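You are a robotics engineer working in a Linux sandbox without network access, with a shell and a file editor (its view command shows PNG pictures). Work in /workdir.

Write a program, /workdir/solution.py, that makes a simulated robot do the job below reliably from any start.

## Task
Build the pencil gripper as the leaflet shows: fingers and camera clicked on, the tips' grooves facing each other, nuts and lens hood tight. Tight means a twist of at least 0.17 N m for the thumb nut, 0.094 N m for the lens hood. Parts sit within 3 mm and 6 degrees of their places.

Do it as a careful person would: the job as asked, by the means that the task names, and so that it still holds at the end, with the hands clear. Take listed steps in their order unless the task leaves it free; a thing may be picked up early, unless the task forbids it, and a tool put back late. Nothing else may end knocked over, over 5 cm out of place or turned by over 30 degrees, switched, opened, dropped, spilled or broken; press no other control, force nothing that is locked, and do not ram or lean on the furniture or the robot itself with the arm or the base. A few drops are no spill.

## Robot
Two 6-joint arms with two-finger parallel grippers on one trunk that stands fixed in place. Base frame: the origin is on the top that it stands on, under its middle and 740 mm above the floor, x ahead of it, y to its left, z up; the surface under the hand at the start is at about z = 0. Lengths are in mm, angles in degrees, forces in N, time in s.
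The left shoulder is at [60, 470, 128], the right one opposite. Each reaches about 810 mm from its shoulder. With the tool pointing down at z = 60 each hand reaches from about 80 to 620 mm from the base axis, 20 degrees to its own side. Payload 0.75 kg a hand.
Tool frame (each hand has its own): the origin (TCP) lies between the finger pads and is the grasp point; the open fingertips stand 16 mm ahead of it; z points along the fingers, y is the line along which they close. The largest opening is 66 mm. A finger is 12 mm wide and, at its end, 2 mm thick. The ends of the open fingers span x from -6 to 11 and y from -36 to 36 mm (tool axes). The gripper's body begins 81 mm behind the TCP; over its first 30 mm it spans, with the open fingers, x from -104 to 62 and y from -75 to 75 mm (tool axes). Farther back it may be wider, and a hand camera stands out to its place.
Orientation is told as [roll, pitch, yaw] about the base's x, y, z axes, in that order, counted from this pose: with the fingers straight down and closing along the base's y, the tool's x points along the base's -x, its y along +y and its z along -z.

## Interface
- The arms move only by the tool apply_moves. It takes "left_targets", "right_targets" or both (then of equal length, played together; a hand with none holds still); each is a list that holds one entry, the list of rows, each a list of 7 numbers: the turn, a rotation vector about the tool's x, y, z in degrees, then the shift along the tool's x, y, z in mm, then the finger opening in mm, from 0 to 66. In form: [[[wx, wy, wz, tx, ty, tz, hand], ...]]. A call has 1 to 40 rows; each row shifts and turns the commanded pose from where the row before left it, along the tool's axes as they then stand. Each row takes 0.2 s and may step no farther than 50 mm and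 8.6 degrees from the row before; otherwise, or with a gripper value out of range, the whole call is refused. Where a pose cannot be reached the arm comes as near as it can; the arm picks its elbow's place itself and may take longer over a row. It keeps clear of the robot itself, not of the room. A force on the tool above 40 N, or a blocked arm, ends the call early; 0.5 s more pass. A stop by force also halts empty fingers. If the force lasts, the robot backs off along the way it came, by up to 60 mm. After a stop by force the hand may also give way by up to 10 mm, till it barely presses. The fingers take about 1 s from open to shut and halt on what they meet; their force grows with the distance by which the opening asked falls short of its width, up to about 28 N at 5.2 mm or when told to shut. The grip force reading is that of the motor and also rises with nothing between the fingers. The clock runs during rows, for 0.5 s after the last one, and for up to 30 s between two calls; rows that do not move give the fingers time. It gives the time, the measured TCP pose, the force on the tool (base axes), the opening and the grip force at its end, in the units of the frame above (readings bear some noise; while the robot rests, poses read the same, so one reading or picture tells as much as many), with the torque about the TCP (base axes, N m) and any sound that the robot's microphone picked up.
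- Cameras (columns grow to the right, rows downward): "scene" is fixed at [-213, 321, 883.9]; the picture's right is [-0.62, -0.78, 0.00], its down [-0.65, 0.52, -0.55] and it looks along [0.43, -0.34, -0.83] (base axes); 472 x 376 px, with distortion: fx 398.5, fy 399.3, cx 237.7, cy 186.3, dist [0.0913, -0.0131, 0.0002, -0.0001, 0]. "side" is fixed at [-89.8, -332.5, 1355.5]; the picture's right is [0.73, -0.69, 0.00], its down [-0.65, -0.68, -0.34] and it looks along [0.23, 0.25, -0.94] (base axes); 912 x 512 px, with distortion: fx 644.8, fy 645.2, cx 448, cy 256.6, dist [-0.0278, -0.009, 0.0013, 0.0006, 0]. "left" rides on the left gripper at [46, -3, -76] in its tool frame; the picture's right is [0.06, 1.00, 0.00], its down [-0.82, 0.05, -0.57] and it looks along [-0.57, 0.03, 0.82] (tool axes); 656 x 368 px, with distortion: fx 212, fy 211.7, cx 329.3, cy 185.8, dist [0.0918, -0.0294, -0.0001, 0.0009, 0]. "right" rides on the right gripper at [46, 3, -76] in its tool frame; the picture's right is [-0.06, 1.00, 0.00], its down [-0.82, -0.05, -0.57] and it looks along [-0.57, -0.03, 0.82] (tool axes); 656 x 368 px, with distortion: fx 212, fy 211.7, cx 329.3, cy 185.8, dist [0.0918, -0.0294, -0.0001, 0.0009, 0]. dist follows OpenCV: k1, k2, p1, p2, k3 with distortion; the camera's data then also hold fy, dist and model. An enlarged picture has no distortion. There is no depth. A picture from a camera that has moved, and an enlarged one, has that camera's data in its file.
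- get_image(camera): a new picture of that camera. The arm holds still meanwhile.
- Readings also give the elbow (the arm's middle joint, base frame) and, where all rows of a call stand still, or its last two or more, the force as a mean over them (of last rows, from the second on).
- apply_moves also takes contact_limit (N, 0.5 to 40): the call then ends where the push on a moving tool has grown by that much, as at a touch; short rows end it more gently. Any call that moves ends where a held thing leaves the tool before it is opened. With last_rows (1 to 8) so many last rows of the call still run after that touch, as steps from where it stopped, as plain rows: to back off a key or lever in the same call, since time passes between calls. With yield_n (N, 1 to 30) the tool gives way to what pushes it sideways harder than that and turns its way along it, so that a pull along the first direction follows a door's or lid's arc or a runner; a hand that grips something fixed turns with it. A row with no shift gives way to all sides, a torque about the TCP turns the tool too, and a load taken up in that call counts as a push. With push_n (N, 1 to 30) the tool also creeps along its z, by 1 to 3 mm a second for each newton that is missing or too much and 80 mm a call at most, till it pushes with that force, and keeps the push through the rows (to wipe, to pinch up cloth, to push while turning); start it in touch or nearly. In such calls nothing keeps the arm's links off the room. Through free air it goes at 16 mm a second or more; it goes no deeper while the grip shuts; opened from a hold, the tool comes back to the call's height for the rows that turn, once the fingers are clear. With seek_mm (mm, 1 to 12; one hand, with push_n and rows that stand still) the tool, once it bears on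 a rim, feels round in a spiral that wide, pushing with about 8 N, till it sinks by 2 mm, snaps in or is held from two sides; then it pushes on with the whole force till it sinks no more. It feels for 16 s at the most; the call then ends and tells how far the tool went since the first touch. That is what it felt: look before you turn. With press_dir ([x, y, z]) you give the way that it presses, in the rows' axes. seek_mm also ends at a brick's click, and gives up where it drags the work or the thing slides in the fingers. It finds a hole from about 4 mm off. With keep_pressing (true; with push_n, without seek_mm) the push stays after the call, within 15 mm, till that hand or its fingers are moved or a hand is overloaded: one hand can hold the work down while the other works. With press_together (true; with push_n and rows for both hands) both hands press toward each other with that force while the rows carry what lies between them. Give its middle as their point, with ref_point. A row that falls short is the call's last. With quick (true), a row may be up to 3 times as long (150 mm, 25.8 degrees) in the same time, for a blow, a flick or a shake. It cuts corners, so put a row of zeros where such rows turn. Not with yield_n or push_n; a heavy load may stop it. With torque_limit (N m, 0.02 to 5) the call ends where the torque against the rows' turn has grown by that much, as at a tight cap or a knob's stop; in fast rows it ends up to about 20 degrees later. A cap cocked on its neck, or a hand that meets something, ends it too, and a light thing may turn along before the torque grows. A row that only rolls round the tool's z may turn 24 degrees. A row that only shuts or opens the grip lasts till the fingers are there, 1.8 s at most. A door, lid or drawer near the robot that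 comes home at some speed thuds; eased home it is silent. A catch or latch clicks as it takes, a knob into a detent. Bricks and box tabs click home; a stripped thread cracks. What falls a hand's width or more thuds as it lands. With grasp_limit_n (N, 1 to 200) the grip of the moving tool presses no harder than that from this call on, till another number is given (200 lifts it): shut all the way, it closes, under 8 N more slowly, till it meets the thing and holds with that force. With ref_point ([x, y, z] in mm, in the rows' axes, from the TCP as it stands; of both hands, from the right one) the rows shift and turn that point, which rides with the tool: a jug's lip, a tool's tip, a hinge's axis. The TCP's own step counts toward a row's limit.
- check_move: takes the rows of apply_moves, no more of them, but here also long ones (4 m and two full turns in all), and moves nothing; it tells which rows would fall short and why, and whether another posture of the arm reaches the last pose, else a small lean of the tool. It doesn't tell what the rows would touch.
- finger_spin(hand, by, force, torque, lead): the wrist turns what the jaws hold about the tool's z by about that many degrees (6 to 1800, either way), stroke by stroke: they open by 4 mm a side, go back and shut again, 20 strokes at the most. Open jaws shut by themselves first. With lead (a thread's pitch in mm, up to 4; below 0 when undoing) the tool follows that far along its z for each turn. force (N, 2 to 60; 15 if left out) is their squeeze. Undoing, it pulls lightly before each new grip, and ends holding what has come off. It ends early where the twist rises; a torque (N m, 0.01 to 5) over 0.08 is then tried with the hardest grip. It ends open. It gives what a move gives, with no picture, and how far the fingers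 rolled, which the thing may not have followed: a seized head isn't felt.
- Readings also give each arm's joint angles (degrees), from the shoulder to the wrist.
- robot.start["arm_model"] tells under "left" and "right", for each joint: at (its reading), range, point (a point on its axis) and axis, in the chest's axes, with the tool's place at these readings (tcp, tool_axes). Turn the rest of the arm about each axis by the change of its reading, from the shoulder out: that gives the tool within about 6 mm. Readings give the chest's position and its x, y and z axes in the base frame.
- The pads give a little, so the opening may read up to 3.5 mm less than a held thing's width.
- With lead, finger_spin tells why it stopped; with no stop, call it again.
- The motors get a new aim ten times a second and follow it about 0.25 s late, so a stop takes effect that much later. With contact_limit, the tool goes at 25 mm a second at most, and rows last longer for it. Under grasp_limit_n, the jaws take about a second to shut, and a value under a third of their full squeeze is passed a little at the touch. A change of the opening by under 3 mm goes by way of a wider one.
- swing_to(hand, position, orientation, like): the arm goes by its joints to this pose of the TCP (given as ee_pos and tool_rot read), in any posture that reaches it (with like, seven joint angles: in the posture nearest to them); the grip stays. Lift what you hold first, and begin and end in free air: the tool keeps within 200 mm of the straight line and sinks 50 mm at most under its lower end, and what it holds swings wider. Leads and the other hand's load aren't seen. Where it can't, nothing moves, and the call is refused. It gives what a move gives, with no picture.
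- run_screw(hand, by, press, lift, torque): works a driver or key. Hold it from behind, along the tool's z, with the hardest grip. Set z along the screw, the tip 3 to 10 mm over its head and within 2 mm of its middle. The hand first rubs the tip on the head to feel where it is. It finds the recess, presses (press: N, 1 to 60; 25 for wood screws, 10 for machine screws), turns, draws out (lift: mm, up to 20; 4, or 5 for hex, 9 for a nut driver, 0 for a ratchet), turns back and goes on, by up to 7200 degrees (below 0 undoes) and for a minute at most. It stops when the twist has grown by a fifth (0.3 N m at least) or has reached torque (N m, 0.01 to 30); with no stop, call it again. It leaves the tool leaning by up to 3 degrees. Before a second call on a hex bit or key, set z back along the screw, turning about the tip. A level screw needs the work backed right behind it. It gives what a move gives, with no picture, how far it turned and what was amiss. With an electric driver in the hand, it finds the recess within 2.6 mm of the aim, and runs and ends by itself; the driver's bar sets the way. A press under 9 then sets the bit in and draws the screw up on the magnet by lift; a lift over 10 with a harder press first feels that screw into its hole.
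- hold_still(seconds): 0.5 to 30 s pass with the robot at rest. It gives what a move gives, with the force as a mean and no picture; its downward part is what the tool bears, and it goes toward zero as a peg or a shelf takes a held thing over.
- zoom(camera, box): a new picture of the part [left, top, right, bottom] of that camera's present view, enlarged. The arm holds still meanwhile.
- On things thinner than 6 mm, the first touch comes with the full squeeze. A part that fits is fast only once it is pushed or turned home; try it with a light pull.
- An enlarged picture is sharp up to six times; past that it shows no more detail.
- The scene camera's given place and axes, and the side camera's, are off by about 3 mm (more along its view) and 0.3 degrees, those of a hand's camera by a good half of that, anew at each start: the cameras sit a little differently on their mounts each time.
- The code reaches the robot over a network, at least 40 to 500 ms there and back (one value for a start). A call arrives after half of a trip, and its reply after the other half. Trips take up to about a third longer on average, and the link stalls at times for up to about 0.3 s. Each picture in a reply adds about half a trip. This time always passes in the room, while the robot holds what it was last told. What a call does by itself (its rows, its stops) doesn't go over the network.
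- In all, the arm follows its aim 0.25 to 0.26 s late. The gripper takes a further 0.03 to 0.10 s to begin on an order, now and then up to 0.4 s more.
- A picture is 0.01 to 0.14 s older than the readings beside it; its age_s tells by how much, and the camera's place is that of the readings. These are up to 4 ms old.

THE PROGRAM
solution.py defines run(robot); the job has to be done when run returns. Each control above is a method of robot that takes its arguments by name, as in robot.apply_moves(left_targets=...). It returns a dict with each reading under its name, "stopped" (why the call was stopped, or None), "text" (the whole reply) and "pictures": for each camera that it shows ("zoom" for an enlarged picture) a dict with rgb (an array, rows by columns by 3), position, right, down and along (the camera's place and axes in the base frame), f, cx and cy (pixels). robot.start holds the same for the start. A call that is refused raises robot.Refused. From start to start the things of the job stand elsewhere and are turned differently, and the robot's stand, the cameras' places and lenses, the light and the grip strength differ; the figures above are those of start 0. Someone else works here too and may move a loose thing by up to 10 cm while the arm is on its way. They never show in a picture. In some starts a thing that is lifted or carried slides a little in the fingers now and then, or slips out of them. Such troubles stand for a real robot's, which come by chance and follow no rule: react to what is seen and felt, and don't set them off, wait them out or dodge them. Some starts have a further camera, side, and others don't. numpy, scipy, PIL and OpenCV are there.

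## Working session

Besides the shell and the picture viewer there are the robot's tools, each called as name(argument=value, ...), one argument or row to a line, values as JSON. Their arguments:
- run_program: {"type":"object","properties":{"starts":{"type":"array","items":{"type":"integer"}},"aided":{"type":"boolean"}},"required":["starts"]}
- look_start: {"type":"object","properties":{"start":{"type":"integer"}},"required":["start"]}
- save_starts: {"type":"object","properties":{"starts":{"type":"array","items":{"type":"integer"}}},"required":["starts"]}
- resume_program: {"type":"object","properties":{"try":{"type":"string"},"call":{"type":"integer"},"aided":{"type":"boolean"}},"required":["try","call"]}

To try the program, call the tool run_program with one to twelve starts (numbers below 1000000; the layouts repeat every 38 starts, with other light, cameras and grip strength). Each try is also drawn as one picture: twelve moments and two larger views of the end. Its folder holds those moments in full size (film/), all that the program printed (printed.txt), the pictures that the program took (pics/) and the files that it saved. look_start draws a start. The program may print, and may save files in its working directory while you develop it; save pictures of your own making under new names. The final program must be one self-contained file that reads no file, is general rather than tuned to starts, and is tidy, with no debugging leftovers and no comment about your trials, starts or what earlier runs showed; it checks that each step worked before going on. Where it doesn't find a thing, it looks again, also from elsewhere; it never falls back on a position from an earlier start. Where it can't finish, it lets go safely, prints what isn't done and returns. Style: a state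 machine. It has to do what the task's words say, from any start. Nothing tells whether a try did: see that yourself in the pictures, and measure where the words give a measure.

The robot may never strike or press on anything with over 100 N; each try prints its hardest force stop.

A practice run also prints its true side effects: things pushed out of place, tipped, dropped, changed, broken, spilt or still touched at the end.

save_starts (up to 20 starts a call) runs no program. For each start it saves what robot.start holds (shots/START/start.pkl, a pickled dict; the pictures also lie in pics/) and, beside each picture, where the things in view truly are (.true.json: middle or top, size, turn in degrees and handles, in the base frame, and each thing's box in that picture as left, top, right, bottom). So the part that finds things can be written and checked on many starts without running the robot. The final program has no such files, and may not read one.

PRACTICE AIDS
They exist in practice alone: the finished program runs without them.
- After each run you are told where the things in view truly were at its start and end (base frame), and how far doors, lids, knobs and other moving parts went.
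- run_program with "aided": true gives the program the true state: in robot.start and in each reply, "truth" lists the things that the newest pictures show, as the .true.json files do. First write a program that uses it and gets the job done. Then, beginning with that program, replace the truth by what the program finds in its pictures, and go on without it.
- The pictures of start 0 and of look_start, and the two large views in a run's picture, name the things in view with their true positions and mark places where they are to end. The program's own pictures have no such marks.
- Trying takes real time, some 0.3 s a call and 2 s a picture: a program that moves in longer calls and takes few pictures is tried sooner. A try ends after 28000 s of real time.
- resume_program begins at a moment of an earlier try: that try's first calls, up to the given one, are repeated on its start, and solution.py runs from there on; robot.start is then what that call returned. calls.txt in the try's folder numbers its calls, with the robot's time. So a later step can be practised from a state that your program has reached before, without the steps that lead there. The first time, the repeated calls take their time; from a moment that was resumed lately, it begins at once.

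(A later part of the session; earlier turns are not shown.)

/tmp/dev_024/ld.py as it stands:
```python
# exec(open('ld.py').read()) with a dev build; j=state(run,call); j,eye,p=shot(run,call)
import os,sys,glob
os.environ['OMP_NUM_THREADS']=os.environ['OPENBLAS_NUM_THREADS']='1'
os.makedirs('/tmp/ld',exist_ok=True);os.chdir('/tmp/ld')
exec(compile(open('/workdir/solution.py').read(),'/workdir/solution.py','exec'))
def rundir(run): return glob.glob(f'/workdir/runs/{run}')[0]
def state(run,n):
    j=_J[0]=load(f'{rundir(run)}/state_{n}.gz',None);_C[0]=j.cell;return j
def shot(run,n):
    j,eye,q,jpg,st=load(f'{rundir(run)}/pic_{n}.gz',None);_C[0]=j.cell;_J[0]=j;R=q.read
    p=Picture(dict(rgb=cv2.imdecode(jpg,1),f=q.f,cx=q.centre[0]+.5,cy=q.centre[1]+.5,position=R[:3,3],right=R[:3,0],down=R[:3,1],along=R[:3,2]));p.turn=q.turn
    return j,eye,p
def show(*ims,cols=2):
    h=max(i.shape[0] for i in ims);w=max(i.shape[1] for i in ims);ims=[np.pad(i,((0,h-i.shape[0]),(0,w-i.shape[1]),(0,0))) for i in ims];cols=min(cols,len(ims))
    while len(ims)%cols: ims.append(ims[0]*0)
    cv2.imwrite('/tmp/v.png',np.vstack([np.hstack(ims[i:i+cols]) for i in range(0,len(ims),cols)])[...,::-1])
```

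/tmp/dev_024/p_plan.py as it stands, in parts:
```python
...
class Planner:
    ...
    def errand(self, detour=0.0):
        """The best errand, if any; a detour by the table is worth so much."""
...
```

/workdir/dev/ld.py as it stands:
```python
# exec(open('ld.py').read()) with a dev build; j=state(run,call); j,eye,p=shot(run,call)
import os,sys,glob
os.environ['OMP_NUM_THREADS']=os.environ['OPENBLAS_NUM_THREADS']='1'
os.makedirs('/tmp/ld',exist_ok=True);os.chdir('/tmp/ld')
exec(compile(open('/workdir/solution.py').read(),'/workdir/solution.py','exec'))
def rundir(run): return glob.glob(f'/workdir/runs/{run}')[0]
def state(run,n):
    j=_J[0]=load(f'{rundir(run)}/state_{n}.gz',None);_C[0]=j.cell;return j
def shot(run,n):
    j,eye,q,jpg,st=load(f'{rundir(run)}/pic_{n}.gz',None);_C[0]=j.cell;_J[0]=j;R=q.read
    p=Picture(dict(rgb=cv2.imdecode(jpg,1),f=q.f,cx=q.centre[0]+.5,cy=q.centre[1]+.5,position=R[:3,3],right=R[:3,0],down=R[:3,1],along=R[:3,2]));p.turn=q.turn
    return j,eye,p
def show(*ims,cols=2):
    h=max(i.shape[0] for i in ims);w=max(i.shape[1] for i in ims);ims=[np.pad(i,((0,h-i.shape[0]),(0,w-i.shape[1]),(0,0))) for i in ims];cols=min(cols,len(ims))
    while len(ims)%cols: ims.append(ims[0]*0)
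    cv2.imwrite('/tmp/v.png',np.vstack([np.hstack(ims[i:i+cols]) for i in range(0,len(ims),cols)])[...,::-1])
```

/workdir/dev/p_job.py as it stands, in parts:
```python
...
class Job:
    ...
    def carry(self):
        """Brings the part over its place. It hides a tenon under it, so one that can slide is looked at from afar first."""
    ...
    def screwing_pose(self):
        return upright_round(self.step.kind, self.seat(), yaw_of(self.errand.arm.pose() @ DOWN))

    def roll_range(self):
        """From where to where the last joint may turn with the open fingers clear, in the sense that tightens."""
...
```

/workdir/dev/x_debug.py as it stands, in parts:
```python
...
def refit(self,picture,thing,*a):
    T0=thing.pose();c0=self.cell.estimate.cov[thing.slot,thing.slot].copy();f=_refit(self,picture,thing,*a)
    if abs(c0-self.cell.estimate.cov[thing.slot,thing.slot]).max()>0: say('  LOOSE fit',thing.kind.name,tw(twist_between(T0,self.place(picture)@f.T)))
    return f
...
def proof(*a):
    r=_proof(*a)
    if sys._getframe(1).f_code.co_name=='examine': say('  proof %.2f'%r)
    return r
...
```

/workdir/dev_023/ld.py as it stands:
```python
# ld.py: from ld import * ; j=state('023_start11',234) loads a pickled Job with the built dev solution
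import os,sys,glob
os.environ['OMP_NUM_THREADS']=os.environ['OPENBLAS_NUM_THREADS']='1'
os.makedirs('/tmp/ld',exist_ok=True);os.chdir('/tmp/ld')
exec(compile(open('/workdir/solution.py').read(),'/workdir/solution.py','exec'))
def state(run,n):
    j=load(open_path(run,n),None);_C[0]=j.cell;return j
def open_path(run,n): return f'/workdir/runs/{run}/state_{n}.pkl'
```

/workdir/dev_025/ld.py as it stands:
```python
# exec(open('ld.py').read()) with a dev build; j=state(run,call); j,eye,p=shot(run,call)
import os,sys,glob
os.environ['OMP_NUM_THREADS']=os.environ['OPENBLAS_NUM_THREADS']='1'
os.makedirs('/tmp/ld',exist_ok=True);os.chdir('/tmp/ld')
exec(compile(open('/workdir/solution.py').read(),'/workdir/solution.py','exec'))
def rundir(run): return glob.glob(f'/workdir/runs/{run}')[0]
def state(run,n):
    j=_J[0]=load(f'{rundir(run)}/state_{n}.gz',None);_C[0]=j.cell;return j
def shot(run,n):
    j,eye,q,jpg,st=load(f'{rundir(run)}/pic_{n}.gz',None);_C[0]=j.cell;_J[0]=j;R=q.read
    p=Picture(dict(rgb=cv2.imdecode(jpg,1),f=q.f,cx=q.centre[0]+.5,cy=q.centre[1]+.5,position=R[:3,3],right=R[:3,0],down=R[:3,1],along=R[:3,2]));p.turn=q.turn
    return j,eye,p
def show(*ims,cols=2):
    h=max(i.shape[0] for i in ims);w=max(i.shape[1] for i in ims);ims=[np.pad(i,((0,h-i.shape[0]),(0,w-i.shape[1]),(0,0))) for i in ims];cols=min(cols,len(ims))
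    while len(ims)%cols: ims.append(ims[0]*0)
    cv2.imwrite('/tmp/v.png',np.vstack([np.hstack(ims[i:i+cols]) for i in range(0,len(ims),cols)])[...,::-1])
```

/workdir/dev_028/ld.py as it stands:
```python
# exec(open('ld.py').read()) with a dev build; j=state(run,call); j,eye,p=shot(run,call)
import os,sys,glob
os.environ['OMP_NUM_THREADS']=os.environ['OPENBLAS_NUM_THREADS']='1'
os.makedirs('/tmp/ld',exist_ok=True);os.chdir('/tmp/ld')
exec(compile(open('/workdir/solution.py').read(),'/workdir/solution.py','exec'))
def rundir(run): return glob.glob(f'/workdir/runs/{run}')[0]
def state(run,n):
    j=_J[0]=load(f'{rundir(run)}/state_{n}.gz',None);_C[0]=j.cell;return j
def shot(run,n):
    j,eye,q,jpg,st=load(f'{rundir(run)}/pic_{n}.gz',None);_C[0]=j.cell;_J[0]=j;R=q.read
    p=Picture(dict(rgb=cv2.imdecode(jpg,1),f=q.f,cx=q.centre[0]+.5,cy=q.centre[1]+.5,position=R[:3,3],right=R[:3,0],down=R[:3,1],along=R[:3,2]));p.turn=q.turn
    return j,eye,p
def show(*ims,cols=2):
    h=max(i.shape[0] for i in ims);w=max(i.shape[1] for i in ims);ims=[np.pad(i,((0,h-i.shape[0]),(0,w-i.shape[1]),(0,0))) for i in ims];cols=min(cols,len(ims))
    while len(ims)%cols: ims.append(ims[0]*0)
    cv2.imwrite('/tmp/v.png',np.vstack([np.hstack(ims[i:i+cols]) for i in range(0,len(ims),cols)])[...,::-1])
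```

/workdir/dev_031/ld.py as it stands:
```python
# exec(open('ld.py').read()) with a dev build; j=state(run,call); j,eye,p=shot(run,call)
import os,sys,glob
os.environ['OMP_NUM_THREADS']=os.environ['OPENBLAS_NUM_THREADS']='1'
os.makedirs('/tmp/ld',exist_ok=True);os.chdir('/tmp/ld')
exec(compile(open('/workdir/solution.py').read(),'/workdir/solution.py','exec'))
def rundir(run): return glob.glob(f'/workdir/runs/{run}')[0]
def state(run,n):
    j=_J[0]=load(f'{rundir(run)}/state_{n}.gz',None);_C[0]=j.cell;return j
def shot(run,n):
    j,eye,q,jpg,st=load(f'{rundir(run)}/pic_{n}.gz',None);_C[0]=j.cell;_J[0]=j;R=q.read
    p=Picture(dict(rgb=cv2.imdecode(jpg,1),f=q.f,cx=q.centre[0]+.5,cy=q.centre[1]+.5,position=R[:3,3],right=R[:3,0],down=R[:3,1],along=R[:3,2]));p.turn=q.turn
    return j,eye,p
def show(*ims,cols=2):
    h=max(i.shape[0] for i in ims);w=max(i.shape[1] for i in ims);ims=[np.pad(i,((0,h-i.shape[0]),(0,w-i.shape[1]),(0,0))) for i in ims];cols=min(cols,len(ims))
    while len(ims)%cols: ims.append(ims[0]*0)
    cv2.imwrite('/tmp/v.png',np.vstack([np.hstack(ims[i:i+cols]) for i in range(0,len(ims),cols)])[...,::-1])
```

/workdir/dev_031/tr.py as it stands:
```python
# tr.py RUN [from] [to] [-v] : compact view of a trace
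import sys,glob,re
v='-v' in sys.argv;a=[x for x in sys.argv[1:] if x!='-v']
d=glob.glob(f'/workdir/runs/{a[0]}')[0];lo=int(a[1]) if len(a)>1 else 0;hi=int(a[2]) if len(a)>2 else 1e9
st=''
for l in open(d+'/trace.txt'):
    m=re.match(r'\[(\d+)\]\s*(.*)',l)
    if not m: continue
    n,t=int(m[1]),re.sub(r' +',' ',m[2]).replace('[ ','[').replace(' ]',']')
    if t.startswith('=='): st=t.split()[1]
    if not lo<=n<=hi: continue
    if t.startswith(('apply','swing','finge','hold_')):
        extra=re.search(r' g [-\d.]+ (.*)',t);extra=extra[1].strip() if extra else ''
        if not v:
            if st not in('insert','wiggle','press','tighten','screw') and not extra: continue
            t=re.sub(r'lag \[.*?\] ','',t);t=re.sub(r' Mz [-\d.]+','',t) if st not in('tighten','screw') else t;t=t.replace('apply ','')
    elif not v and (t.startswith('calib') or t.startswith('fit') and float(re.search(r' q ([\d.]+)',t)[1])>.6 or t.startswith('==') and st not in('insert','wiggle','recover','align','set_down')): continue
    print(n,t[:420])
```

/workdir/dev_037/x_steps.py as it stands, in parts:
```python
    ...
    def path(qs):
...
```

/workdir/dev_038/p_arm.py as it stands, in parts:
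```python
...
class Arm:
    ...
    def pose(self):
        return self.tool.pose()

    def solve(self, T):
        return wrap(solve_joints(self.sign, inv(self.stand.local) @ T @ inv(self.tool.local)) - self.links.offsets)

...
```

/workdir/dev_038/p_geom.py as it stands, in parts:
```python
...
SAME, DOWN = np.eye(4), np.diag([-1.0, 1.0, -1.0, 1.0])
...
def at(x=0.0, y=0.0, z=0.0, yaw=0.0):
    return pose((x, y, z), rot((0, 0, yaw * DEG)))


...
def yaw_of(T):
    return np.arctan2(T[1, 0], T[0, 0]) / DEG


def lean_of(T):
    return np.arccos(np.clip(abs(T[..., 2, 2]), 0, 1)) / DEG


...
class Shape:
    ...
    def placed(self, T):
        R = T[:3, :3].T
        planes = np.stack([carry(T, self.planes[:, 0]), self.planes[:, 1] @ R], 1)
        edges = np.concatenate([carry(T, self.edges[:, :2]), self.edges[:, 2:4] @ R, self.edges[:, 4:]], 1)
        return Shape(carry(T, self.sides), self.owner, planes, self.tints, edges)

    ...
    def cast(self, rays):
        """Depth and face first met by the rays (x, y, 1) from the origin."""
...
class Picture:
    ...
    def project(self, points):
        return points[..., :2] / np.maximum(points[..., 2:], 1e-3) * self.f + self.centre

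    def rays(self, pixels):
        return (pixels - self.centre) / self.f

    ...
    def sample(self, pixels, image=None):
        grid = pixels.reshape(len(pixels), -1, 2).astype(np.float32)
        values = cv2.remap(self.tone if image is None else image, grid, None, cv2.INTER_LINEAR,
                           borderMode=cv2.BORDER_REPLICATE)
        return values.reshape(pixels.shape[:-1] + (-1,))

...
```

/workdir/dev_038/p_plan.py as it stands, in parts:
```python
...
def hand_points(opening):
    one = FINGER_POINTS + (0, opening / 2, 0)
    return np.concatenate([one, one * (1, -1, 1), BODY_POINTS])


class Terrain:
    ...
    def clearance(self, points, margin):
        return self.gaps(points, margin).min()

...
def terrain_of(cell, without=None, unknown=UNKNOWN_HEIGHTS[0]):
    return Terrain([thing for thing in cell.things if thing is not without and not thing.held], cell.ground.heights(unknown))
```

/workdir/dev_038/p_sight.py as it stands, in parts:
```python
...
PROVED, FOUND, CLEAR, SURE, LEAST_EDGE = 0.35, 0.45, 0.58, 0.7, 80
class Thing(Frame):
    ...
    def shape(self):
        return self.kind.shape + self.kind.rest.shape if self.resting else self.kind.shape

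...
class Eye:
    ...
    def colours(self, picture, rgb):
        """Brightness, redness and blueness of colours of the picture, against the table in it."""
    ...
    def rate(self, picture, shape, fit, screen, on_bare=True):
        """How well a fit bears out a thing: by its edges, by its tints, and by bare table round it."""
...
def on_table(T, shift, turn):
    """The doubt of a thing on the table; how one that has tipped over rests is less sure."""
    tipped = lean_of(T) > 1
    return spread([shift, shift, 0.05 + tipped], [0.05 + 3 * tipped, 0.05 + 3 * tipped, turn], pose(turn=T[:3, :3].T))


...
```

View /tmp/v.png

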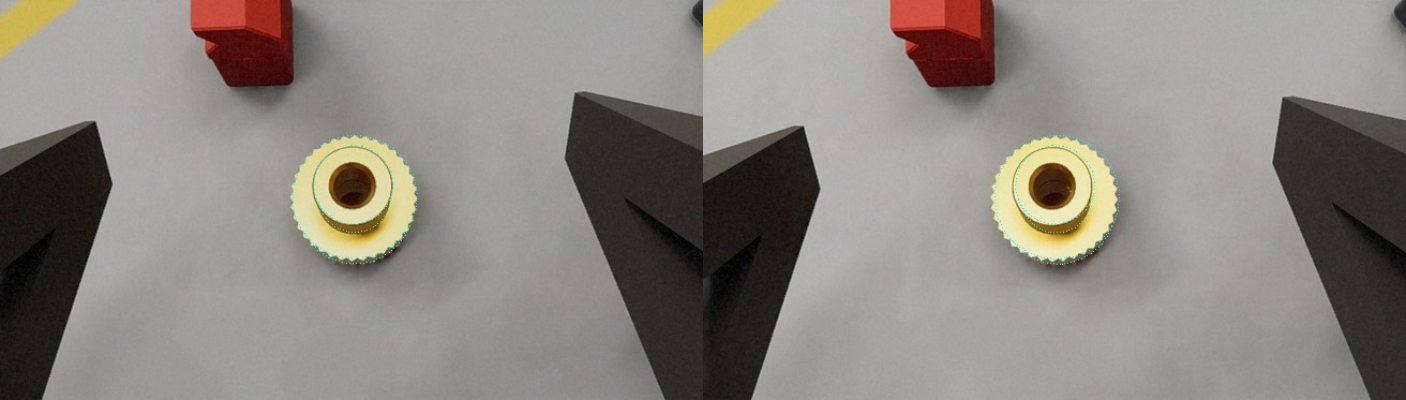

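```bash
cd /workdir/dev; cat > /tmp/c1.py <<'E'
exec(open('/workdir/dev/ld.py').read())
for n in (568,579,590):
    j,eye,p=shot('040_start308201',n)
    part=j.errand.part
    kind=part.kind
    looser = on_table(part.pose(), 6, 10)
    fit, screen = eye.refit(p, part, [(SAME, looser)]), eye.screen(p, [part])
    print(n,'q',fit.quality,'len',fit.length,'rate',eye.rate(p, part.shape(), fit, screen, True),'proof',proof(p,part.shape().placed(fit.T),screen),FOUND,CLEAR,SURE)
    seen=part.shape().placed(fit.T)
    corners = p.project(seen.corners())
    step = max(2.0, np.ptp(corners, axis=0).max() / 30)
    low, high = corners.min(0) - 3 * step, corners.max(0) + 3 * step
    grid = np.dstack(np.meshgrid(*(np.arange(a, b, step) for a, b in zip(low, high))))
    pixels = grid.reshape(-1, 2)
    depth, face = seen.cast(p.rays(pixels))
    c=eye.colours(p, p.sample(grid, p.rgb).reshape(-1, 3))[face>=0]
    print(np.percentile(c,[10,30,50,70,90],axis=0).round(2), set(seen.tints))
E
python /tmp/c1.py; grep -n -A22 '^TINTS' p_*.py; grep -n -A10 'def likeness' p_*.py
```

```text
568 q 0.710832798268846 len 827.1328270529692 rate 0.22713790183671378 proof 0.7114704292714208 0.45 0.58 0.7
[[-1.31  0.02 -1.07]
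 [ 0.17  0.04 -0.52]
 [ 0.35  0.06 -0.4 ]
 [ 0.38  0.13 -0.35]
 [ 0.41  0.79 -0.27]] {np.str_('brass')}
579 q 0.7426665554821201 len 827.5769165332794 rate 0.23201553794102073 proof 0.7296879605503696 0.45 0.58 0.7
[[-1.29  0.02 -1.08]
 [ 0.15  0.03 -0.53]
 [ 0.34  0.05 -0.4 ]
 [ 0.37  0.12 -0.35]
 [ 0.4   0.75 -0.27]] {np.str_('brass')}
590 q 0.753276088344294 len 824.5391160045959 rate 0.2390662207104388 proof 0.7457504077692967 0.45 0.58 0.7
[[-1.32  0.01 -1.08]
 [ 0.11  0.03 -0.53]
 [ 0.35  0.05 -0.39]
 [ 0.38  0.12 -0.33]
 [ 0.41  0.75 -0.25]] {np.str_('brass')}
p_sight.py:37:TINTS = {'table': ((-0.2, 0.0, 0.0), (0.45, 0.08, 0.08)), 'white': ((0.25, 0.05, -0.08), (0.3, 0.1, 0.1)),
p_sight.py-38-         'black': ((-1.8, 0.06, -0.08), (0.55, 0.17, 0.17)), 'grey': ((-0.6, 0.03, -0.01), (0.7, 0.1, 0.1)),
p_sight.py-39-         'metal': ((-0.2, 0.04, -0.03), (0.9, 0.1, 0.1)), 'brass': ((-0.6, 0.5, -1.0), (0.95, 0.26, 0.22)),
p_sight.py-40-         'wood': ((-0.3, 0.4, -0.62), (0.7, 0.17, 0.15)), 'red': ((-0.7, 1.85, -1.03), (0.7, 0.22, 0.16)),
p_sight.py-41-         'orange': ((-0.4, 1.07, -1.1), (0.6, 0.2, 0.2)), 'blue': ((-0.65, -0.45, 1.0), (0.8, 0.15, 0.35)),
p_sight.py-42-         'mint': ((-0.1, -0.9, -0.06), (0.6, 0.35, 0.15)), 'green': ((-1.2, -0.5, -0.55), (0.8, 0.4, 0.25)),
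p_sight.py-43-         'seal': ((-0.7, 1.55, -0.85), (0.7, 0.4, 0.25))}
p_sight.py-44-
p_sight.py-45-
p_sight.py-46-def likeness(colours, tint):
p_sight.py-47-    mean, scatter = TINTS[tint]
p_sight.py-48-    return (1 / (1 + ((((colours - mean) / scatter) ** 2).sum(-1) / 5) ** 3)).astype(np.float32)
p_sight.py-49-
p_sight.py-50-
p_sight.py-51-def trial_twists(picture, shape, T, doubt, step, period):
p_sight.py-52-    """Twists that cover the doubt of the pose as far as shifts within the picture don't, step pixels apart;
p_sight.py-53-    also the twist for a shift of a pixel and how far such shifts may go."""
p_sight.py-54-    corners = shape.corners()[::max(1, len(shape.corners()) // 40)]
p_sight.py-55-    slopes = np.stack([edge_slopes(picture, T, corners, np.tile(way, (len(corners), 1))) for way in np.eye(2)], 1)
p_sight.py-56-    mean = slopes.mean(0)
p_sight.py-57-    shifts = mean @ doubt @ mean.T
p_sight.py-58-    per_pixel = doubt @ mean.T @ np.linalg.inv(shifts)
p_sight.py-59-    values, axes = np.linalg.eigh(doubt - per_pixel @ mean @ doubt)
p_sight.py:46:def likeness(colours, tint):
p_sight.py-47-    mean, scatter = TINTS[tint]
p_sight.py-48-    return (1 / (1 + ((((colours - mean) / scatter) ** 2).sum(-1) / 5) ** 3)).astype(np.float32)
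p_sight.py-49-
p_sight.py-50-
p_sight.py-51-def trial_twists(picture, shape, T, doubt, step, period):
p_sight.py-52-    """Twists that cover the doubt of the pose as far as shifts within the picture don't, step pixels apart;
p_sight.py-53-    also the twist for a shift of a pixel and how far such shifts may go."""
p_sight.py-54-    corners = shape.corners()[::max(1, len(shape.corners()) // 40)]
p_sight.py-55-    slopes = np.stack([edge_slopes(picture, T, corners, np.tile(way, (len(corners), 1))) for way in np.eye(2)], 1)
p_sight.py-56-    mean = slopes.mean(0)
```

```bash
cd /workdir/dev; ls ../runs/040_start142131 | grep -E 'pic_8|state_8|pic_2[0-9]{3}|state_2[0-9]{3}' | tr '\n' ' '; echo; sed -n 1,140p p_plan.py; grep -n -A8 'def nearness' p_*.py; grep -n -B2 -A6 'shunned' p_plan.py; grep -n -i 'hood' p_parts.py
```

```text
pic_2512.gz pic_2518.gz pic_2526.gz pic_2529.gz pic_2535.gz pic_2721.gz pic_2727.gz pic_2739.gz pic_2750.gz pic_2755.gz pic_2771.gz pic_2776.gz pic_800.gz pic_809.gz pic_812.gz pic_821.gz pic_824.gz pic_827.gz pic_836.gz pic_843.gz pic_851.gz pic_854.gz pic_859.gz pic_87.gz state_2512.gz state_2721.gz state_2736.gz state_2747.gz state_2766.gz state_809.gz state_836.gz 
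from p_find import *

# ---------------------------------------------------------------- planning

def lattice(low, high, step):
    axes = [np.linspace(a, b, int(np.ceil((b - a) / step)) + 1) for a, b in zip(low, high)]
    return np.stack(np.meshgrid(*axes, indexing='ij'), -1).reshape(-1, len(axes))


def finger_points():
    levels = np.array([(-70, -22, 27, 4, 32), (-52, -26, 31, 4, 34), (-44, -23, 28.5, 4, 34), (-38, -20, 24, 4, 32),
                       (-30, -17.5, 17.5, 4, 23), (16, -1.5, 8.7, 0, 1.7)])
    points = []
    for z in np.r_[-70:-10:6, -10:17:2]:
        back, front, inner, outer = (np.interp(z, levels[:, 0], column) for column in levels.T[1:])
        points.append(lattice((back, inner, z), (front, outer, z), 5))
    return np.concatenate(points)


FINGER_POINTS = finger_points()
BODY_POINTS = np.concatenate([lattice(low, high, 7) for low, high in (
    ((-25, -77, -72), (25, 77, -72)), ((-110, -22, -94), (-25, 22, -94)), ((25, -22, -72), (62, 22, -72)),
    ((-115, -50, -135), (70, 50, -135)))])
HAND_ENDS = np.array([(x, side * y, z, 1) for side in (-1, 1) for x, y, z in (
    (3, 35, 16), (-26, 67, -52), (31, 67, -52), (-25, 77, -72), (25, 77, -72), (62, 22, -72))]).T


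@functools.lru_cache
def hand_points(opening):
    one = FINGER_POINTS + (0, opening / 2, 0)
    return np.concatenate([one, one * (1, -1, 1), BODY_POINTS])


class Terrain:
    """The height of what stands on each square millimetre of the table, grown sideways by several margins."""
    CORNER, SIZE, MARGINS = Ground.CORNER, Ground.SIZE, (1, 4, 12)

    def __init__(self, things, unknown):
        height = np.kron(unknown, np.ones((Ground.STEP,) * 2)).astype(np.float32)
        for thing in things:
            low, relief = self.relief(thing)
            first, last = np.clip([low - self.CORNER, low - self.CORNER + relief.shape], 0, self.SIZE)
            skip = first - (low - self.CORNER)
            patch = height[first[0]:last[0], first[1]:last[1]]
            np.maximum(patch, relief[skip[0]:skip[0] + patch.shape[0], skip[1]:skip[1] + patch.shape[1]], out=patch)
        self.maps = {m: cv2.dilate(height, round_kernel(2 * m + 1)) for m in self.MARGINS}

    @staticmethod
    def relief(thing):
        T = thing.pose()
        if thing.relief is None or abs((T - thing.relief[0])[:3] * (60, 60, 60, 1)).max() > 0.5:
            shape, far = thing.shape().placed(T), 1e5
            low, high = np.floor(shape.corners().min(0)[:2]), np.ceil(shape.corners().max(0)[:2])
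            above = pose((*low, far)) @ np.diag([1.0, -1, -1, 1])
            depth = shape.placed(inv(above)).cast(lattice((0, 0), high - low, 1) * (1, -1) / far)[0]
            thing.relief = T, low.astype(int), np.maximum(far - depth, 0).reshape((high - low).astype(int) + 1)
        return thing.relief[1:]

    def gaps(self, points, margin):
        """How high the points are above what lies within the margin of them."""
        x, y = ((points[:, k] + (0.5 - self.CORNER[k])).astype(int) for k in (0, 1))
        return points[:, 2] - self.maps[margin].take(x * self.SIZE[1] + y, mode='clip')

    def clearance(self, points, margin):
        return self.gaps(points, margin).min()

    def bears(self, kind, T, slack):
        """Whether a thing at T neither floats over what is there nor sinks into it."""
        corners = carry(T, kind.shape.corners())
        return self.clearance(corners, 12) < slack and min(np.percentile(self.gaps(corners, 1), 60), corners[:, 2].min()) > -slack


def comfortable(q, spare=0):
    """Within the joints' range, not at full stretch, nor with the upper arm leaning far back, where the room is unknown."""
    return ((q > JOINT_RANGE[0] + spare) & (q < JOINT_RANGE[1] - spare)).all(-1) & (q[..., 2] > 20) & (q[..., 1] > -14)


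def strain(arm, T):
    """How ill a pose, or each of many, suits an arm; infinite where it lies beyond it.
    The hand wanders when the elbow is nearly straight, and the robot keeps it well off the arm's own pedestal."""
    q, wrist = arm.solve(T), T[..., :3, 3] - HAND * T[..., :3, 2] - arm.shoulder[:3, 3]
    x, y, z = np.moveaxis((T @ HAND_ENDS)[..., :3, :], -2, 0)
    room = (np.hypot(x - arm.shoulder[0, 3], y - arm.shoulder[1, 3]) + 0.2 * np.maximum(0, z - 60)).min(-1)
    cost = ((np.maximum(0, 62 - q[..., 2]) / 17) ** 2 + np.maximum(0, 200 - norm(wrist[..., :2])) / 20
            + (np.maximum(0, 122 - room) / 6) ** 2 + 0.1 * (q[..., 5] / 170) ** 2)
    return np.where(comfortable(q, 3.5), cost, np.inf)


def joints_near(arm, T):
    """Joints that bring the tool's point to T's, with the hand leaning to or from the shoulder as far as that takes."""
    out = (T[:3, 3] - arm.shoulder[:3, 3]) * (1, 1, 0)
    across = unit(np.cross(out, (0, 0, 1))) * (1 if norm(out) > 380 else -1)
    for lean in range(0, 60, 2):
        q = arm.solve(pose(T[:3, 3], rot(across * lean * DEG) @ T[:3, :3]))
        if comfortable(q):
            return q
    return None


def raised(T, height):
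    return pose((0, 0, height)) @ T


def upright_leg(arm, T, rise, up=np.array([0, 0, 1])):
    """Joint angles along the way straight up from T, without T itself."""
    leg = [joints_near(arm, pose(dz * up) @ T) for dz in np.linspace(0, rise, int(abs(rise) / 8) + 2)[1:]]
    if any(q is None for q in leg):
        raise Trouble('a pose is out of reach')
    return leg


def route(arm, goal, terrain, points, gap, slope):
    """Legs of joint angles that lead up, across and down to the joints of the goal. On the way across, the points
    keep the gap to what lies under them and no more, as far as that slope allows, or else a steep one;
    high things are gone round."""
    start = arm.joints
    first, last = arm.pose_at(start), arm.pose_at(goal)
    way = last[:3, 3] - first[:3, 3]
    shares = np.linspace(0, 1, int(max(norm(way) / 15, abs(goal - start).max() / 6)) + 2)
    across = [arm.pose_at(start + t * (goal - start)) for t in shares]
    aside, inward = unit(np.cross(way, (0, 0, 1))), unit((arm.shoulder - last)[:3, 3] * (1, 1, 0))
    bulges = [np.zeros(3)] + [size * side for size in (50, 100) for side in (aside, -aside, inward)]
    for margin in Terrain.MARGINS[::-1]:
        options = []
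        for bulge in bulges:
            poses = [pose(bulge * min(1, 3 * t, 3 - 3 * t)) @ T for t, T in zip(shares, across)]
            needs = np.array([T[2, 3] + gap - terrain.clearance(carry(T, points), margin) for T in poses])
            needs[[0, -1]] = np.maximum(needs[[0, -1]], (first[2, 3], last[2, 3]))
            along = np.r_[0, np.cumsum(norm(np.diff([T[:2, 3] for T in poses], axis=0)) + 1)]
            for steep, rise in itertools.product((0, 2), (0, 15, 40, 80)):
                heights = rise + (needs - (slope + steep) * np.maximum(abs(along[:, None] - along) - 20, 0)).max(1)
                options.append(((steep, heights[1:] @ np.diff(along) + 200 * heights.max()),
                                [raised(T, height - T[2, 3]) for T, height in zip(poses, heights)]))
        for _, poses in sorted(options, key=lambda option: option[0]):
            level = list(itertools.takewhile(lambda q: q is not None, (joints_near(arm, T) for T in poses)))
            if len(level) == len(poses) and all(terrain.clearance(carry(arm.pose_at(q), points), margin) > gap - 4 for q in level):
                up, down = (upright_leg(arm, T, arm.pose_at(q)[2, 3] - T[2, 3]) for T, q in ((first, level[0]), (last, level[-1])))
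                return [leg for leg in ([start, *up], level, [*down[::-1], goal]) if np.ptp(leg, axis=0).max() > 0.05]
    raise Trouble('no clear way was found')

p_plan.py:300:def nearness(A, B):
p_plan.py-301-    """One for the same pose, fading as the two differ."""
p_plan.py-302-    angle = np.arccos(np.clip(((A[..., :3, :3] * B[:3, :3]).sum((-2, -1)) - 1) / 2, -1, 1))
p_plan.py-303-    return np.exp(-(norm(A[..., :3, 3] - B[:3, 3]) / 30) ** 2 - (angle / (20 * DEG)) ** 2)
p_plan.py-304-
p_plan.py-305-
p_plan.py-306-def terrain_of(cell, without=None, unknown=UNKNOWN_HEIGHTS[0]):
p_plan.py-307-    return Terrain([thing for thing in cell.things if thing is not without and not thing.held], cell.ground.heights(unknown))
210-    """Finds the least ill ways to move a part, which may be in a hand already. Shunned tool poses cost more."""
211-
212:    def __init__(self, cell, shunned, unknown, part, hold=None):
213:        self.arms, self.kind, self.shunned, self.part = cell.arms, part.kind, shunned, part
214-        self.terrain, self.holds = terrain_of(cell, part, unknown), [*holds(part.kind), *([hold] if hold else [])]
215-        self.tools = np.array([each.tool for each in self.holds])
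216-        if hold:
217-            self.takes = {(arm, hold): Stance(0) for arm in self.arms if arm.tool is part.parent}
218-        else:
219-            self.takes = self.stances(part.pose(), part.kind.likes, 20, PICKING, keep_near=0.5)
--
228-            costs = (lean_of(tools) / 20 + np.maximum(strain(arm, tools), strain(arm, raised(tools, rise)))
229-                     + keep_near * (1 - nearness(raised(tools, 45), arm.pose()))
230:                     + sum(5 * nearness(tools, other) for who, other in self.shunned if who is arm))
231-            for i, (gap, margin, extra) in itertools.product(np.argsort(costs)[:np.isfinite(costs).sum()], gaps):
232-                key, opening = (arm, self.holds[hold[i]]), min(self.holds[hold[i]].width + 2 * gap, WIDEST)
233-                if key not in found or costs[i] + extra < found[key].cost:
234-                    if self.terrain.clearance(carry(tools[i], hand_points(opening)), margin) > 0.3 - sink:
235-                        found[key] = Stance(costs[i] + extra, turns[turn[i]], opening)
236-        return found
133:HOOD = Kind('lens hood', tube(21.8, 12.45, 0, 13.9, 'black'), 0, [(0, 0, 8.5, 'y', 21.8)], [(0, 0, 6.95, 'z', 13.9)],
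171:         Step(HOOD, at(0, 48.1, 92.5), 6.8, on=17, bears=3)]
```

```bash
cd /workdir/dev; cat > /tmp/c2.py <<'E'
exec(open('/workdir/dev/ld.py').read())
np.set_printoptions(linewidth=200,suppress=True,precision=1)
for run,n in (('040_start142131',859),('040_start142131',2535)):
    j,eye,p=shot(run,n)
    arm=j.errand.arm
    print(n,j.step.kind.name,arm.side,arm.joints,arm.sign,j.errand.hold.width, 'lean',lean_of(arm.pose()@DOWN) )
    terrain, tool = terrain_of(j.cell), j.screwing_pose()
    print(tool[:3,3],yaw_of(tool@DOWN), arm.solve(tool), j.roll_range())
    here, points = arm.joints[5], hand_points(j.errand.hold.width + 8)
    an=np.arange(-160,161,10)
    print(an)
    for m in (4,1):
        print(m,np.array([terrain.clearance(carry(tool @ at(yaw=arm.sign * (a - here)), points), m) for a in an]))
    for s,t in j.mounted.items():
        if s.kind.name in('tip','finger','pencil tip') or s.free.any(): print(s.kind.name,t.local[:3,3],yaw_of(t.local))
E
python /tmp/c2.py; grep -n -A8 'def upright_round' p_*.py; sed -n 236,298p p_plan.py; python tr.py 040_start142131 855 900 | cut -c1-170
```

```text
859 lens hood left [ 50.2  40.3  50.1  16.   85.5 111.9] -1 21.8 lean 15.37593322866438
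[365.5  -0.7 113. ] 59.49121410725145 [ 55.8  48.6  35.6   1.6  97.1 118.2] [np.float64(111.89678070056591), np.float64(111.89678070056591)]
[-160 -150 -140 -130 -120 -110 -100  -90  -80  -70  -60  -50  -40  -30  -20  -10    0   10   20   30   40   50   60   70   80   90  100  110  120  130  140  150  160]
4 [ -1.7   4.3   4.3   4.3   4.3   4.3   3.1 -11.2 -18.  -18.  -12.  -12.1 -12.1 -18.  -12.  -12.1 -18.1 -12.1  -6.    4.3   4.3   4.3   4.3   4.3  -0.7 -12.  -18.  -18.  -12.  -18.1 -12.1 -18.  -12. ]
1 [  4.3   4.3   4.3   4.3   4.3   4.3   4.3  -2.9 -12.   -6.   -6.  -12.1  -6.1 -12.   -6.1  -6.1 -12.1  -6.1  -0.1   4.3   4.3   4.3   4.3   4.3   3.1  -6.  -12.   -6.   -6.  -12.1  -6.1 -12.   -6.1]
pinion [ 0.  0. 65.] 0.0
toothed jaw [ 0.  16.9 65. ] 0.0
toothed jaw [  0.  -16.9  65. ] 180.0
gripper finger [-16.   9.  87.] 0.0
gripper finger [16. -9. 87.] 180.0
grooved tip [-16.   0. 123.] 0.0
grooved tip [ 15.4  -0.3 123. ] -179.9357445993897
2535 lens hood right [  61.7   42.2   46.3  -10.3   85.4 -119.5] 1 21.8 lean 7.761633716611244
[366.1  -0.3 113. ] 179.39907494491155 [  58.9   47.9   37.7   -3.6   92.2 -122.3] [np.float64(-149.47649309929008), np.float64(-89.47649309929008)]
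[-160 -150 -140 -130 -120 -110 -100  -90  -80  -70  -60  -50  -40  -30  -20  -10    0   10   20   30   40   50   60   70   80   90  100  110  120  130  140  150  160]
4 [-12.    0.4   4.3   4.3   4.3   4.3   4.3   2.3 -12.1 -18.1 -12.1 -12.1 -18.  -12.1 -18.1 -12.  -12.  -18.  -12.   -4.4   4.3   4.3   4.3   4.3   4.3  -3.7 -12.1 -18.1 -12.1 -12.1 -18.  -12.1 -18.1]
1 [ -6.    4.3   4.3   4.3   4.3   4.3   4.3   4.3  -6.1 -12.1  -6.1  -6.1 -12.   -6.1 -12.1  -6.   -6.  -12.   -6.   -0.    4.3   4.3   4.3   4.3   4.3  -0.1  -6.1 -12.1  -6.1  -6.1 -12.   -6.1 -12.1]
pinion [ 0.  0. 65.] 0.0
toothed jaw [ 0.  16.9 65. ] 0.0
toothed jaw [  0.  -16.9  65. ] 180.0
gripper finger [-16.   9.  87.] 0.0
gripper finger [16. -9. 87.] 180.0
grooved tip [-16.   0. 123.] 0.0
grooved tip [ 15.4  -0.3 123. ] -179.93650117374986
p_plan.py:178:def upright_round(kind, seat, yaw=0.0):
p_plan.py-179-    """The tool on the axis of a threaded part in its seat."""
p_plan.py-180-    return at(*seat[:3, 3], yaw) @ at(z=kind.grips[0][2] + 12) @ DOWN
p_plan.py-181-
p_plan.py-182-
p_plan.py-183-class Stance:
p_plan.py-184-    """A hand at a part: how ill it serves, the turn of the part's symmetry that it uses, and the fingers' opening."""
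p_plan.py-185-
p_plan.py-186-    def __init__(self, cost, turn=SAME, opening=None):
        return found

    def spots(self, room):
        """For one free place after the other, the ways in which the part can be laid there."""
        kind, upright = self.kind, any(hold.straight for _, hold in self.takes) and self.part.pose()[2, 2] > 0.9
        lays = [at()] * (kind is not BOARD) + [lay for lay in kind.lays if not upright and lay[2, 2] < 0.9]
        for place in free_places(self.terrain, 0.8 * kind.radius + room):
            spots = [at(*place, 0, yaw) @ at(*-carry(lay, kind.centre)[:2]) @ lay
                     for lay in lays for yaw in range(0, 360 if lean_of(lay) > 1 else kind.period or 1, 30)]
            points = lattice(kind.low - 6, kind.high + 6, 12)
            spots = [T for T in spots if self.terrain.clearance(carry(T, points) * (1, 1, 0), 12) >= 0]
            yield [(T, self.stances(T, kind.likes, 20, PICKING)) for T in spots]

    def best(self, *options):
        """The least ill errand. Each option tells, for an arm and a hold, the cost of the way on,
        its first spot and the stance there."""
        errands = [Errand(hold.cost + take.cost + ways[arm, hold][0], arm, self.part, hold, take, *ways[arm, hold][1:])
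                   for ways in options for (arm, hold), take in self.takes.items() if (arm, hold) in ways]
        return min(errands, key=lambda errand: errand.cost, default=None)

    def to_seat(self, step, seat, detour):
        """The way to the seat, by spots on the table if need be; such a detour is worth so much.
        The arm that brings a threaded part also has to turn it."""
        turning = {arm: strain(arm, upright_round(self.kind, seat)) if self.kind.threaded else 0 for arm in self.arms}
        direct = {(arm, hold): (put.cost + turning[arm] + max(0, lean_of(hold.tool) - 34) / 2, None, put)
                  for (arm, hold), put in self.stances(seat, self.kind.turns, step.entry + 6, PLACING, step.sink).items()
                  if turning[arm] < np.inf and (hold.straight or not (hold.rough or self.kind.threaded))}
        if not self.takes or not direct:
            return None
        enough = (RELAY_COST + 0.7 + min(way[0] for way in direct.values())
                  + min(take.cost + hold.cost for (_, hold), take in self.takes.items()))
        at_once = {key: (cost + detour, *way) for key, (cost, *way) in direct.items()}
        relayed, known, more, none = {}, [], self.spots(0), (np.inf,)
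            errand = self.best(at_once, relayed)
            if errand and errand.cost < enough + 0.4 * tried ** 2:
                break
            known += next(more, [])
            for spot, stances in 3 * known:
                rest = RELAY_COST + min((stance.cost + key[1].cost + min(direct.get(key, none)[0], relayed.get(key, none)[0])
                                         for key, stance in stances.items()), default=np.inf)
                for key, stance in stances.items():
                    if stance.cost + rest < relayed.get(key, none)[0]:
                        relayed[key] = stance.cost + rest, spot, stance
        return self.best(at_once, relayed) or self.best(dict.fromkeys(self.takes, (100, None, None)))

    def out_of_the_way(self):
        for spots in itertools.islice(self.spots(25), 6 * bool(self.takes)):
            errand = self.best(*({key: (put.cost - 3 * spot[2, 2], spot, put) for key, put in puts.items()}
                                 for spot, puts in spots))
            if errand:
                return errand
        return None


def free_places(terrain, radius):
    """Places on the table with so much room round them, the handiest first."""
    taken, patch = [], np.concatenate([ring(disc(2 * share * radius), 0) for share in (0.2, 0.6, 1)])
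    for place in sorted(lattice((90, -350), (440, 350), 25), key=lambda place: norm((place - (170, 0)) * (0.6, 1))):
        if terrain.clearance(patch + (*place, 0), 12) >= 0 and all(norm(place - other) > 30 for other in taken):
            taken.append(place)
            yield place

859 fit left slotted cover q 0.60 n 864 f 698 moved [-0.03 -0.05 0.07 0.03 -0. -0.01] 
860 == insert 18 cpu 240
860 part vs seat [-0.18 -0.14 5.5 0.7 -0.16 -0.05] in hand [0.07 0.12 0.52 0.06 0.72 0.02]
861 l 6 [368.6 5. 114.1] F [9.7 -12. 4.6] h 95.4 w 20.0 g 26.9 
861 part vs seat [0.45 0.28 2.92 -0.33 0.08 0.11] in hand [0.07 0.12 0.52 0.06 0.72 0.02]
862 l 5 [369. 3.9 114.3] F [-4. 5.3 5.] h 95.6 w 20.2 g 26.5 
862 part vs seat [-0.34 -0.79 3.08 -0.7 0.19 0.15] in hand [0.07 0.12 0.52 0.06 0.72 0.02]
874 l 2 [365.4 -1.3 112.8] F [-6.2 9.6 1.6] w 20.5 g 26.7 {'torque_limit': 0.08}
884 l 2 [365.4 -0.3 112.1] F [-8.5 14.2 -0.4] w 20.2 g 27.0 {'torque_limit': 0.08}
890 l 2 [365.4 -0.8 113.8] F [-7.1 8.8 1.2] w 20.0 g 27.3 {'torque_limit': 0.08}
896 l 2 [365.2 -0.9 114.6] F [-5.2 7.1 1.3] w 20.0 g 27.1 {'torque_limit': 0.08}
```

```bash
cd /workdir/dev; grep -n -A22 'def roll(' p_arm.py; grep -n -A16 'def move(' p_arm.py; grep -n -A12 'def bear(' p_arm.py; grep -n -A24 'def solve(' p_arm.py p_frames.py p_geom.py | cut -c1-160; grep -n 'self.sign' p_arm.py | head -3; cat tjob.py | head -70
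cat > /tmp/c3.py <<'E'
exec(open('/workdir/dev/ld.py').read())
import re
for d in sorted(glob.glob('/workdir/runs/040_*')):
    run=os.path.basename(d)
    L=open(d+'/trace.txt').read().split('\n')
    pics=sorted(int(re.findall(r'pic_(\d+)',f)[0]) for f in glob.glob(d+'/pic_*.gz'))
    for l in L:
        if '== start_thread' in l or '== insert 18' in l or '== insert 10' in l or '== insert 11' in l:
            n=int(l.split()[0]); n=max(p for p in pics if p<=n)
            j,eye,p=shot(run,n); arm=j.errand.arm
            if not j.step.kind.threaded: continue
            terrain, tool = terrain_of(j.cell), j.screwing_pose()
            here, points = arm.solve(tool)[5], hand_points(j.errand.hold.width + 8)
            out=[]
            for margin in (4,1):
                runs=[list(r) for c,r in itertools.groupby(range(-155,156,5),lambda a: terrain.clearance(carry(tool @ at(yaw=arm.sign * (a - here)), points), margin) > -1) if c]
                out.append([(r[0],r[-1]) for r in runs])
            print(run[9:],n,j.step.kind.name[:5],arm.side[0],'q6 %.0f here %.0f lean %.0f'%(arm.joints[5],here,lean_of(arm.pose()@DOWN)),'old',np.round(j.roll_range()).astype(int),out,flush=True)
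E
timeout 300 python /tmp/c3.py
```

```text
130:    def roll(self, to, pace, **limits):
131-        """Turns the last joint to this angle, by so many degrees a row; the others keep their command."""
132-        angle = float(to - self.joints[5]) * self.sign
133-        count = int(abs(angle) / pace) + 1
134-        self.command = self.command @ at(yaw=angle)
135-        return self.send([[0.0, 0.0, angle / count, 0.0, 0.0, 0.0, self.opening]] * count, 1, **limits)
136-
137-    def send(self, rows, rest, **limits):
138-        """Tells whether the arm got through the rows. A stop, or a row that falls short, changes the commanded pose."""
139-        rows, short = rows + [[0.0] * 6 + [self.opening]] * rest, False
140-        for first in range(0, len(rows), 40):
141-            reply = self.link.call('apply_moves', **{self.side + '_targets': [rows[first:first + 40]]}, **limits)
142-            short |= 'out of reach' in reply['text']
143-            if reply['stopped']:
144-                break
145-        done = not reply['stopped'] and not (short and norm((self.command - self.resting())[:3, 3]) > 20)
146-        if reply['stopped'] or short:
147-            self.resync()
148-        if 'left the tool' in reply['text']:
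149-            raise Trouble('a part has left the hand')
150-        return done
151-
152-    def resting(self):
187:    def move(self, goal, pace, **how):
188-        """A short, straight move."""
189-        here = self.pose()
190-        whole = twist_between(here, goal)
191-        leg = [self.joints_for(twisted(here, t * whole)) for t in np.linspace(0, 1, int(norm(whole[:3]) / 8) + 2)[1:]]
192-        if any(q is None for q in leg):
193-            raise Trouble('a pose is out of reach')
194-        return self.glide([[self.joints] + leg], pace, **how)
195-
196-    def nudge(self, steps, free=True):
197-        """Turns some joints by these small steps while the others rest; on the work, the shoulder rests as heavily as it can."""
198-        goal, idle = self.joints + steps, self.lag.mean(0)
199-        idle[1] = idle[1] if free else self.lag[1, 1]
200-        lead = np.where(steps == 0, idle, np.where(steps > 0, self.lag[1], self.lag[0]))
201-        done = self.play([goal + lead], rest=2)
202-        if done and free:
203-            self.learn_lag(goal, steps)
210:    def bear(self, heavily):
211-        """Commands the shoulder alone to rest, or to bear on the work so that the tool never pulls at it."""
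212-        q = solve_joints(self.sign, inv(self.shoulder) @ self.command)
213-        q[1] = self.joints[1] + (self.lag[1, 1] + 0.2 if heavily else self.lag[:, 1].mean())
214-        self.play([q], rest=0)
215-
216-    def miss(self, goal, point):
217-        """How far the tool is from the goal at a point of the goal, in the base axes."""
218-        now = self.pose()
219-        held = carry(inv(goal), point)
220-        return np.r_[point - carry(now, held), Rotation.from_matrix(goal[:3, :3] @ now[:3, :3].T).as_rotvec() / DEG]
221-
222-    def slopes(self, point):
p_arm.py:107:    def solve(self, T):
p_arm.py-108-        return wrap(solve_joints(self.sign, inv(self.stand.local) @ T @ inv(self.tool.local)) - self.links.offsets)
p_arm.py-109-
p_arm.py-110-    def joints_for(self, T):
p_arm.py-111-        q = self.solve(T)
p_arm.py-112-        return q if (q > JOINT_RANGE[0]).all() and (q < JOINT_RANGE[1]).all() else None
p_arm.py-113-
p_arm.py-114-    def pose_at(self, joints):
p_arm.py-115-        return self.stand.local @ linkage(self.sign, joints + self.links.offsets)[0] @ self.tool.local
p_arm.py-116-
p_arm.py-117-    def play(self, commands, opening=None, rest=1, **limits):
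p_arm.py-118-        """Commands these joint angles row by row."""
p_arm.py-119-        self.opening = self.opening if opening is None else float(np.clip(opening, 0, WIDEST))
p_arm.py-120-        rows = []
p_arm.py-121-        for q in commands:
p_arm.py-122-            goal = self.read_pose(q)
p_arm.py-123-            whole = twist_between(self.command, goal)
p_arm.py-124-            for left in range(int(max(norm(whole[:3]) / 48, norm(whole[3:]) / (8.3 * DEG))) + 1, 0, -1):
p_arm.py-125-                step = twist_between(self.command, goal) / left
p_arm.py-126-                self.command = twisted(self.command, step)
p_arm.py-127-                rows.append(row_of(step, self.opening))
p_arm.py-128-        return self.send(rows, rest, **limits)
p_arm.py-129-
p_arm.py-130-    def roll(self, to, pace, **limits):
p_arm.py-131-        """Turns the last joint to this angle, by so many degrees a row; the others keep their command."""
48:        self.sign, self.read, self.offsets = sign, np.zeros(6), np.zeros(6)
56:        self.local, self.twists = linkage(self.sign, self.read + self.offsets)
64:        self.sign = 1 if side == 'right' else -1
# blind kinematic dry run of the whole job on a saved start: truth + guessed extras, no vision
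import sys,pickle,os,json,time,io,contextlib
os.makedirs('/tmp/fake',exist_ok=True);os.chdir('/tmp/fake');sys.path.insert(0,'/workdir/dev')
ns={};exec(compile(open('/workdir/solution.py').read(),'solution.py','exec'),ns);globals().update(ns)
KN={k.name:k for k in KINDS};KN.update({'gripper motor':MOTOR,'wrist camera':CAMERA})
class Fake:
    class Refused(Exception): pass
    def __init__(s,S):
        s.start=pickle.load(open(f'/workdir/shots/{S}/start.pkl','rb'));s.r={k:v for k,v in s.start.items() if k!='pictures'};s.r['stopped']=None;s.r['text']='';s.n=0;s.t=0
        s.T={a:at(60,-470*g,128.2)@linkage(g,np.delete(s.r[a+'_joint angles'],2))[0] for a,g in(('left',-1),('right',1))}
    def out(s):
        for a,g in(('left',-1),('right',1)):
            q=solve_joints(g,inv(at(60,-470*g,128.2))@s.T[a]);q=q-JOINT_LAG.mean(0)*0;T=at(60,-470*g,128.2)@linkage(g,q)[0]
            s.r[a+'_joint angles']=np.insert(q,2,0);s.r[a+'_ee_pos']=T[:3,3];s.r[a+'_tool_rot']=Rotation.from_matrix((T@DOWN)[:3,:3]).as_euler('xyz',degrees=True);s.r[a+'_mean force']=[0,0,0]
            s.r[a+'_wrist_torque']=[0,0,.4 if 'torque_limit' not in s.k else .05]
        s.r['text']='heard: snap' if s.job.remaining() and s.job.step.clicks else '';s.n+=1
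        return dict(s.r)
    def apply_moves(s,**k):
        s.k=k
        for a in s.T:
            for row in k.get(a+'_targets',[[]])[0]:
                assert norm(np.array(row[:2]))<8.6 and norm(np.array(row[3:6]))<50;s.t+=.2
                s.T[a]=twisted(s.T[a],np.r_[row[3:6],np.array(row[:3])*DEG]);s.r[a+'_gripper_width']=row[6] or s.job.errand.hold.width-1
        s.r['stopped']='torque' if 'torque_limit' in k and getattr(s.job,'turned',0)>600 else None
        return s.out()
    def swing_to(s,**k): s.k=k;return s.out()
    def check_move(s,**k): return {'text':''}
    def zoom(s,camera,box): return {'text':'','pictures':{'zoom':s.start['pictures'][camera]}}
    def get_image(s,camera): return {'text':'','pictures':{camera:s.start['pictures'][camera]}}
JOINT_LAG[:]=0;LAG_RANGE[:]=0
Eye.has_sunk=lambda *a:0;Eye.see=lambda *a,**k:True;Eye.refit=lambda *a:None;Eye.aim=lambda *a:None;ns['confirm']=lambda *a:True;ns['proof']=lambda *a:1;Eye.screen=lambda *a:None;Eye.refit=lambda *a:Fit(SAME,0,0,1,100)
_h=Job.height;Job.height=lambda s:max(_h(s),0)
def main(S,edit=None):
    R=Fake(S);j=R.job=Job(R);c=j.cell;L=pickle.load(open(f'/workdir/dev/layouts/{S}.pkl','rb'))
    for name,T in L['things']:
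        t=c.add(KN[name],T,spread(.1,.1));t.score=.9;t.resting=t.kind.rest is not None
    c.ground.seen,c.ground.bare=L['seen'],L['bare'];c.ground.find_wall();j.survey=j.choose
    if edit: edit(j)
    log=[];g=j.grasp
    def grasp():
        e=j.errand;log.append(f"{e.arm.side[0]}:{e.part.kind.name.split()[-1]}({e.cost:.0f},{lean_of(e.hold.tool):.0f})"+('' if e.spot is None else f'>{e.spot[:2,3].round()}{np.degrees(np.arccos(np.clip(e.spot[2,2],-1,1))):.0f}'));return g()
    j.grasp=grasp;t=time.process_time();b=io.StringIO()
    j.search=j.finish
    with contextlib.redirect_stdout(b): j.run()
    print(S,'%.0fs cpu %d calls'%(time.process_time()-t,R.n),' '.join(log),'|',b.getvalue().replace('\n','; '),flush=True)
if __name__=='__main__':
    for S in sys.argv[1:]: main(int(S))Traceback (most recent call last):
  File "/tmp/c3.py", line 9, in <module>
    n=int(l.split()[0]); n=max(p for p in pics if p<=n)
ValueError: invalid literal for int() with base 10: '[454]'
```

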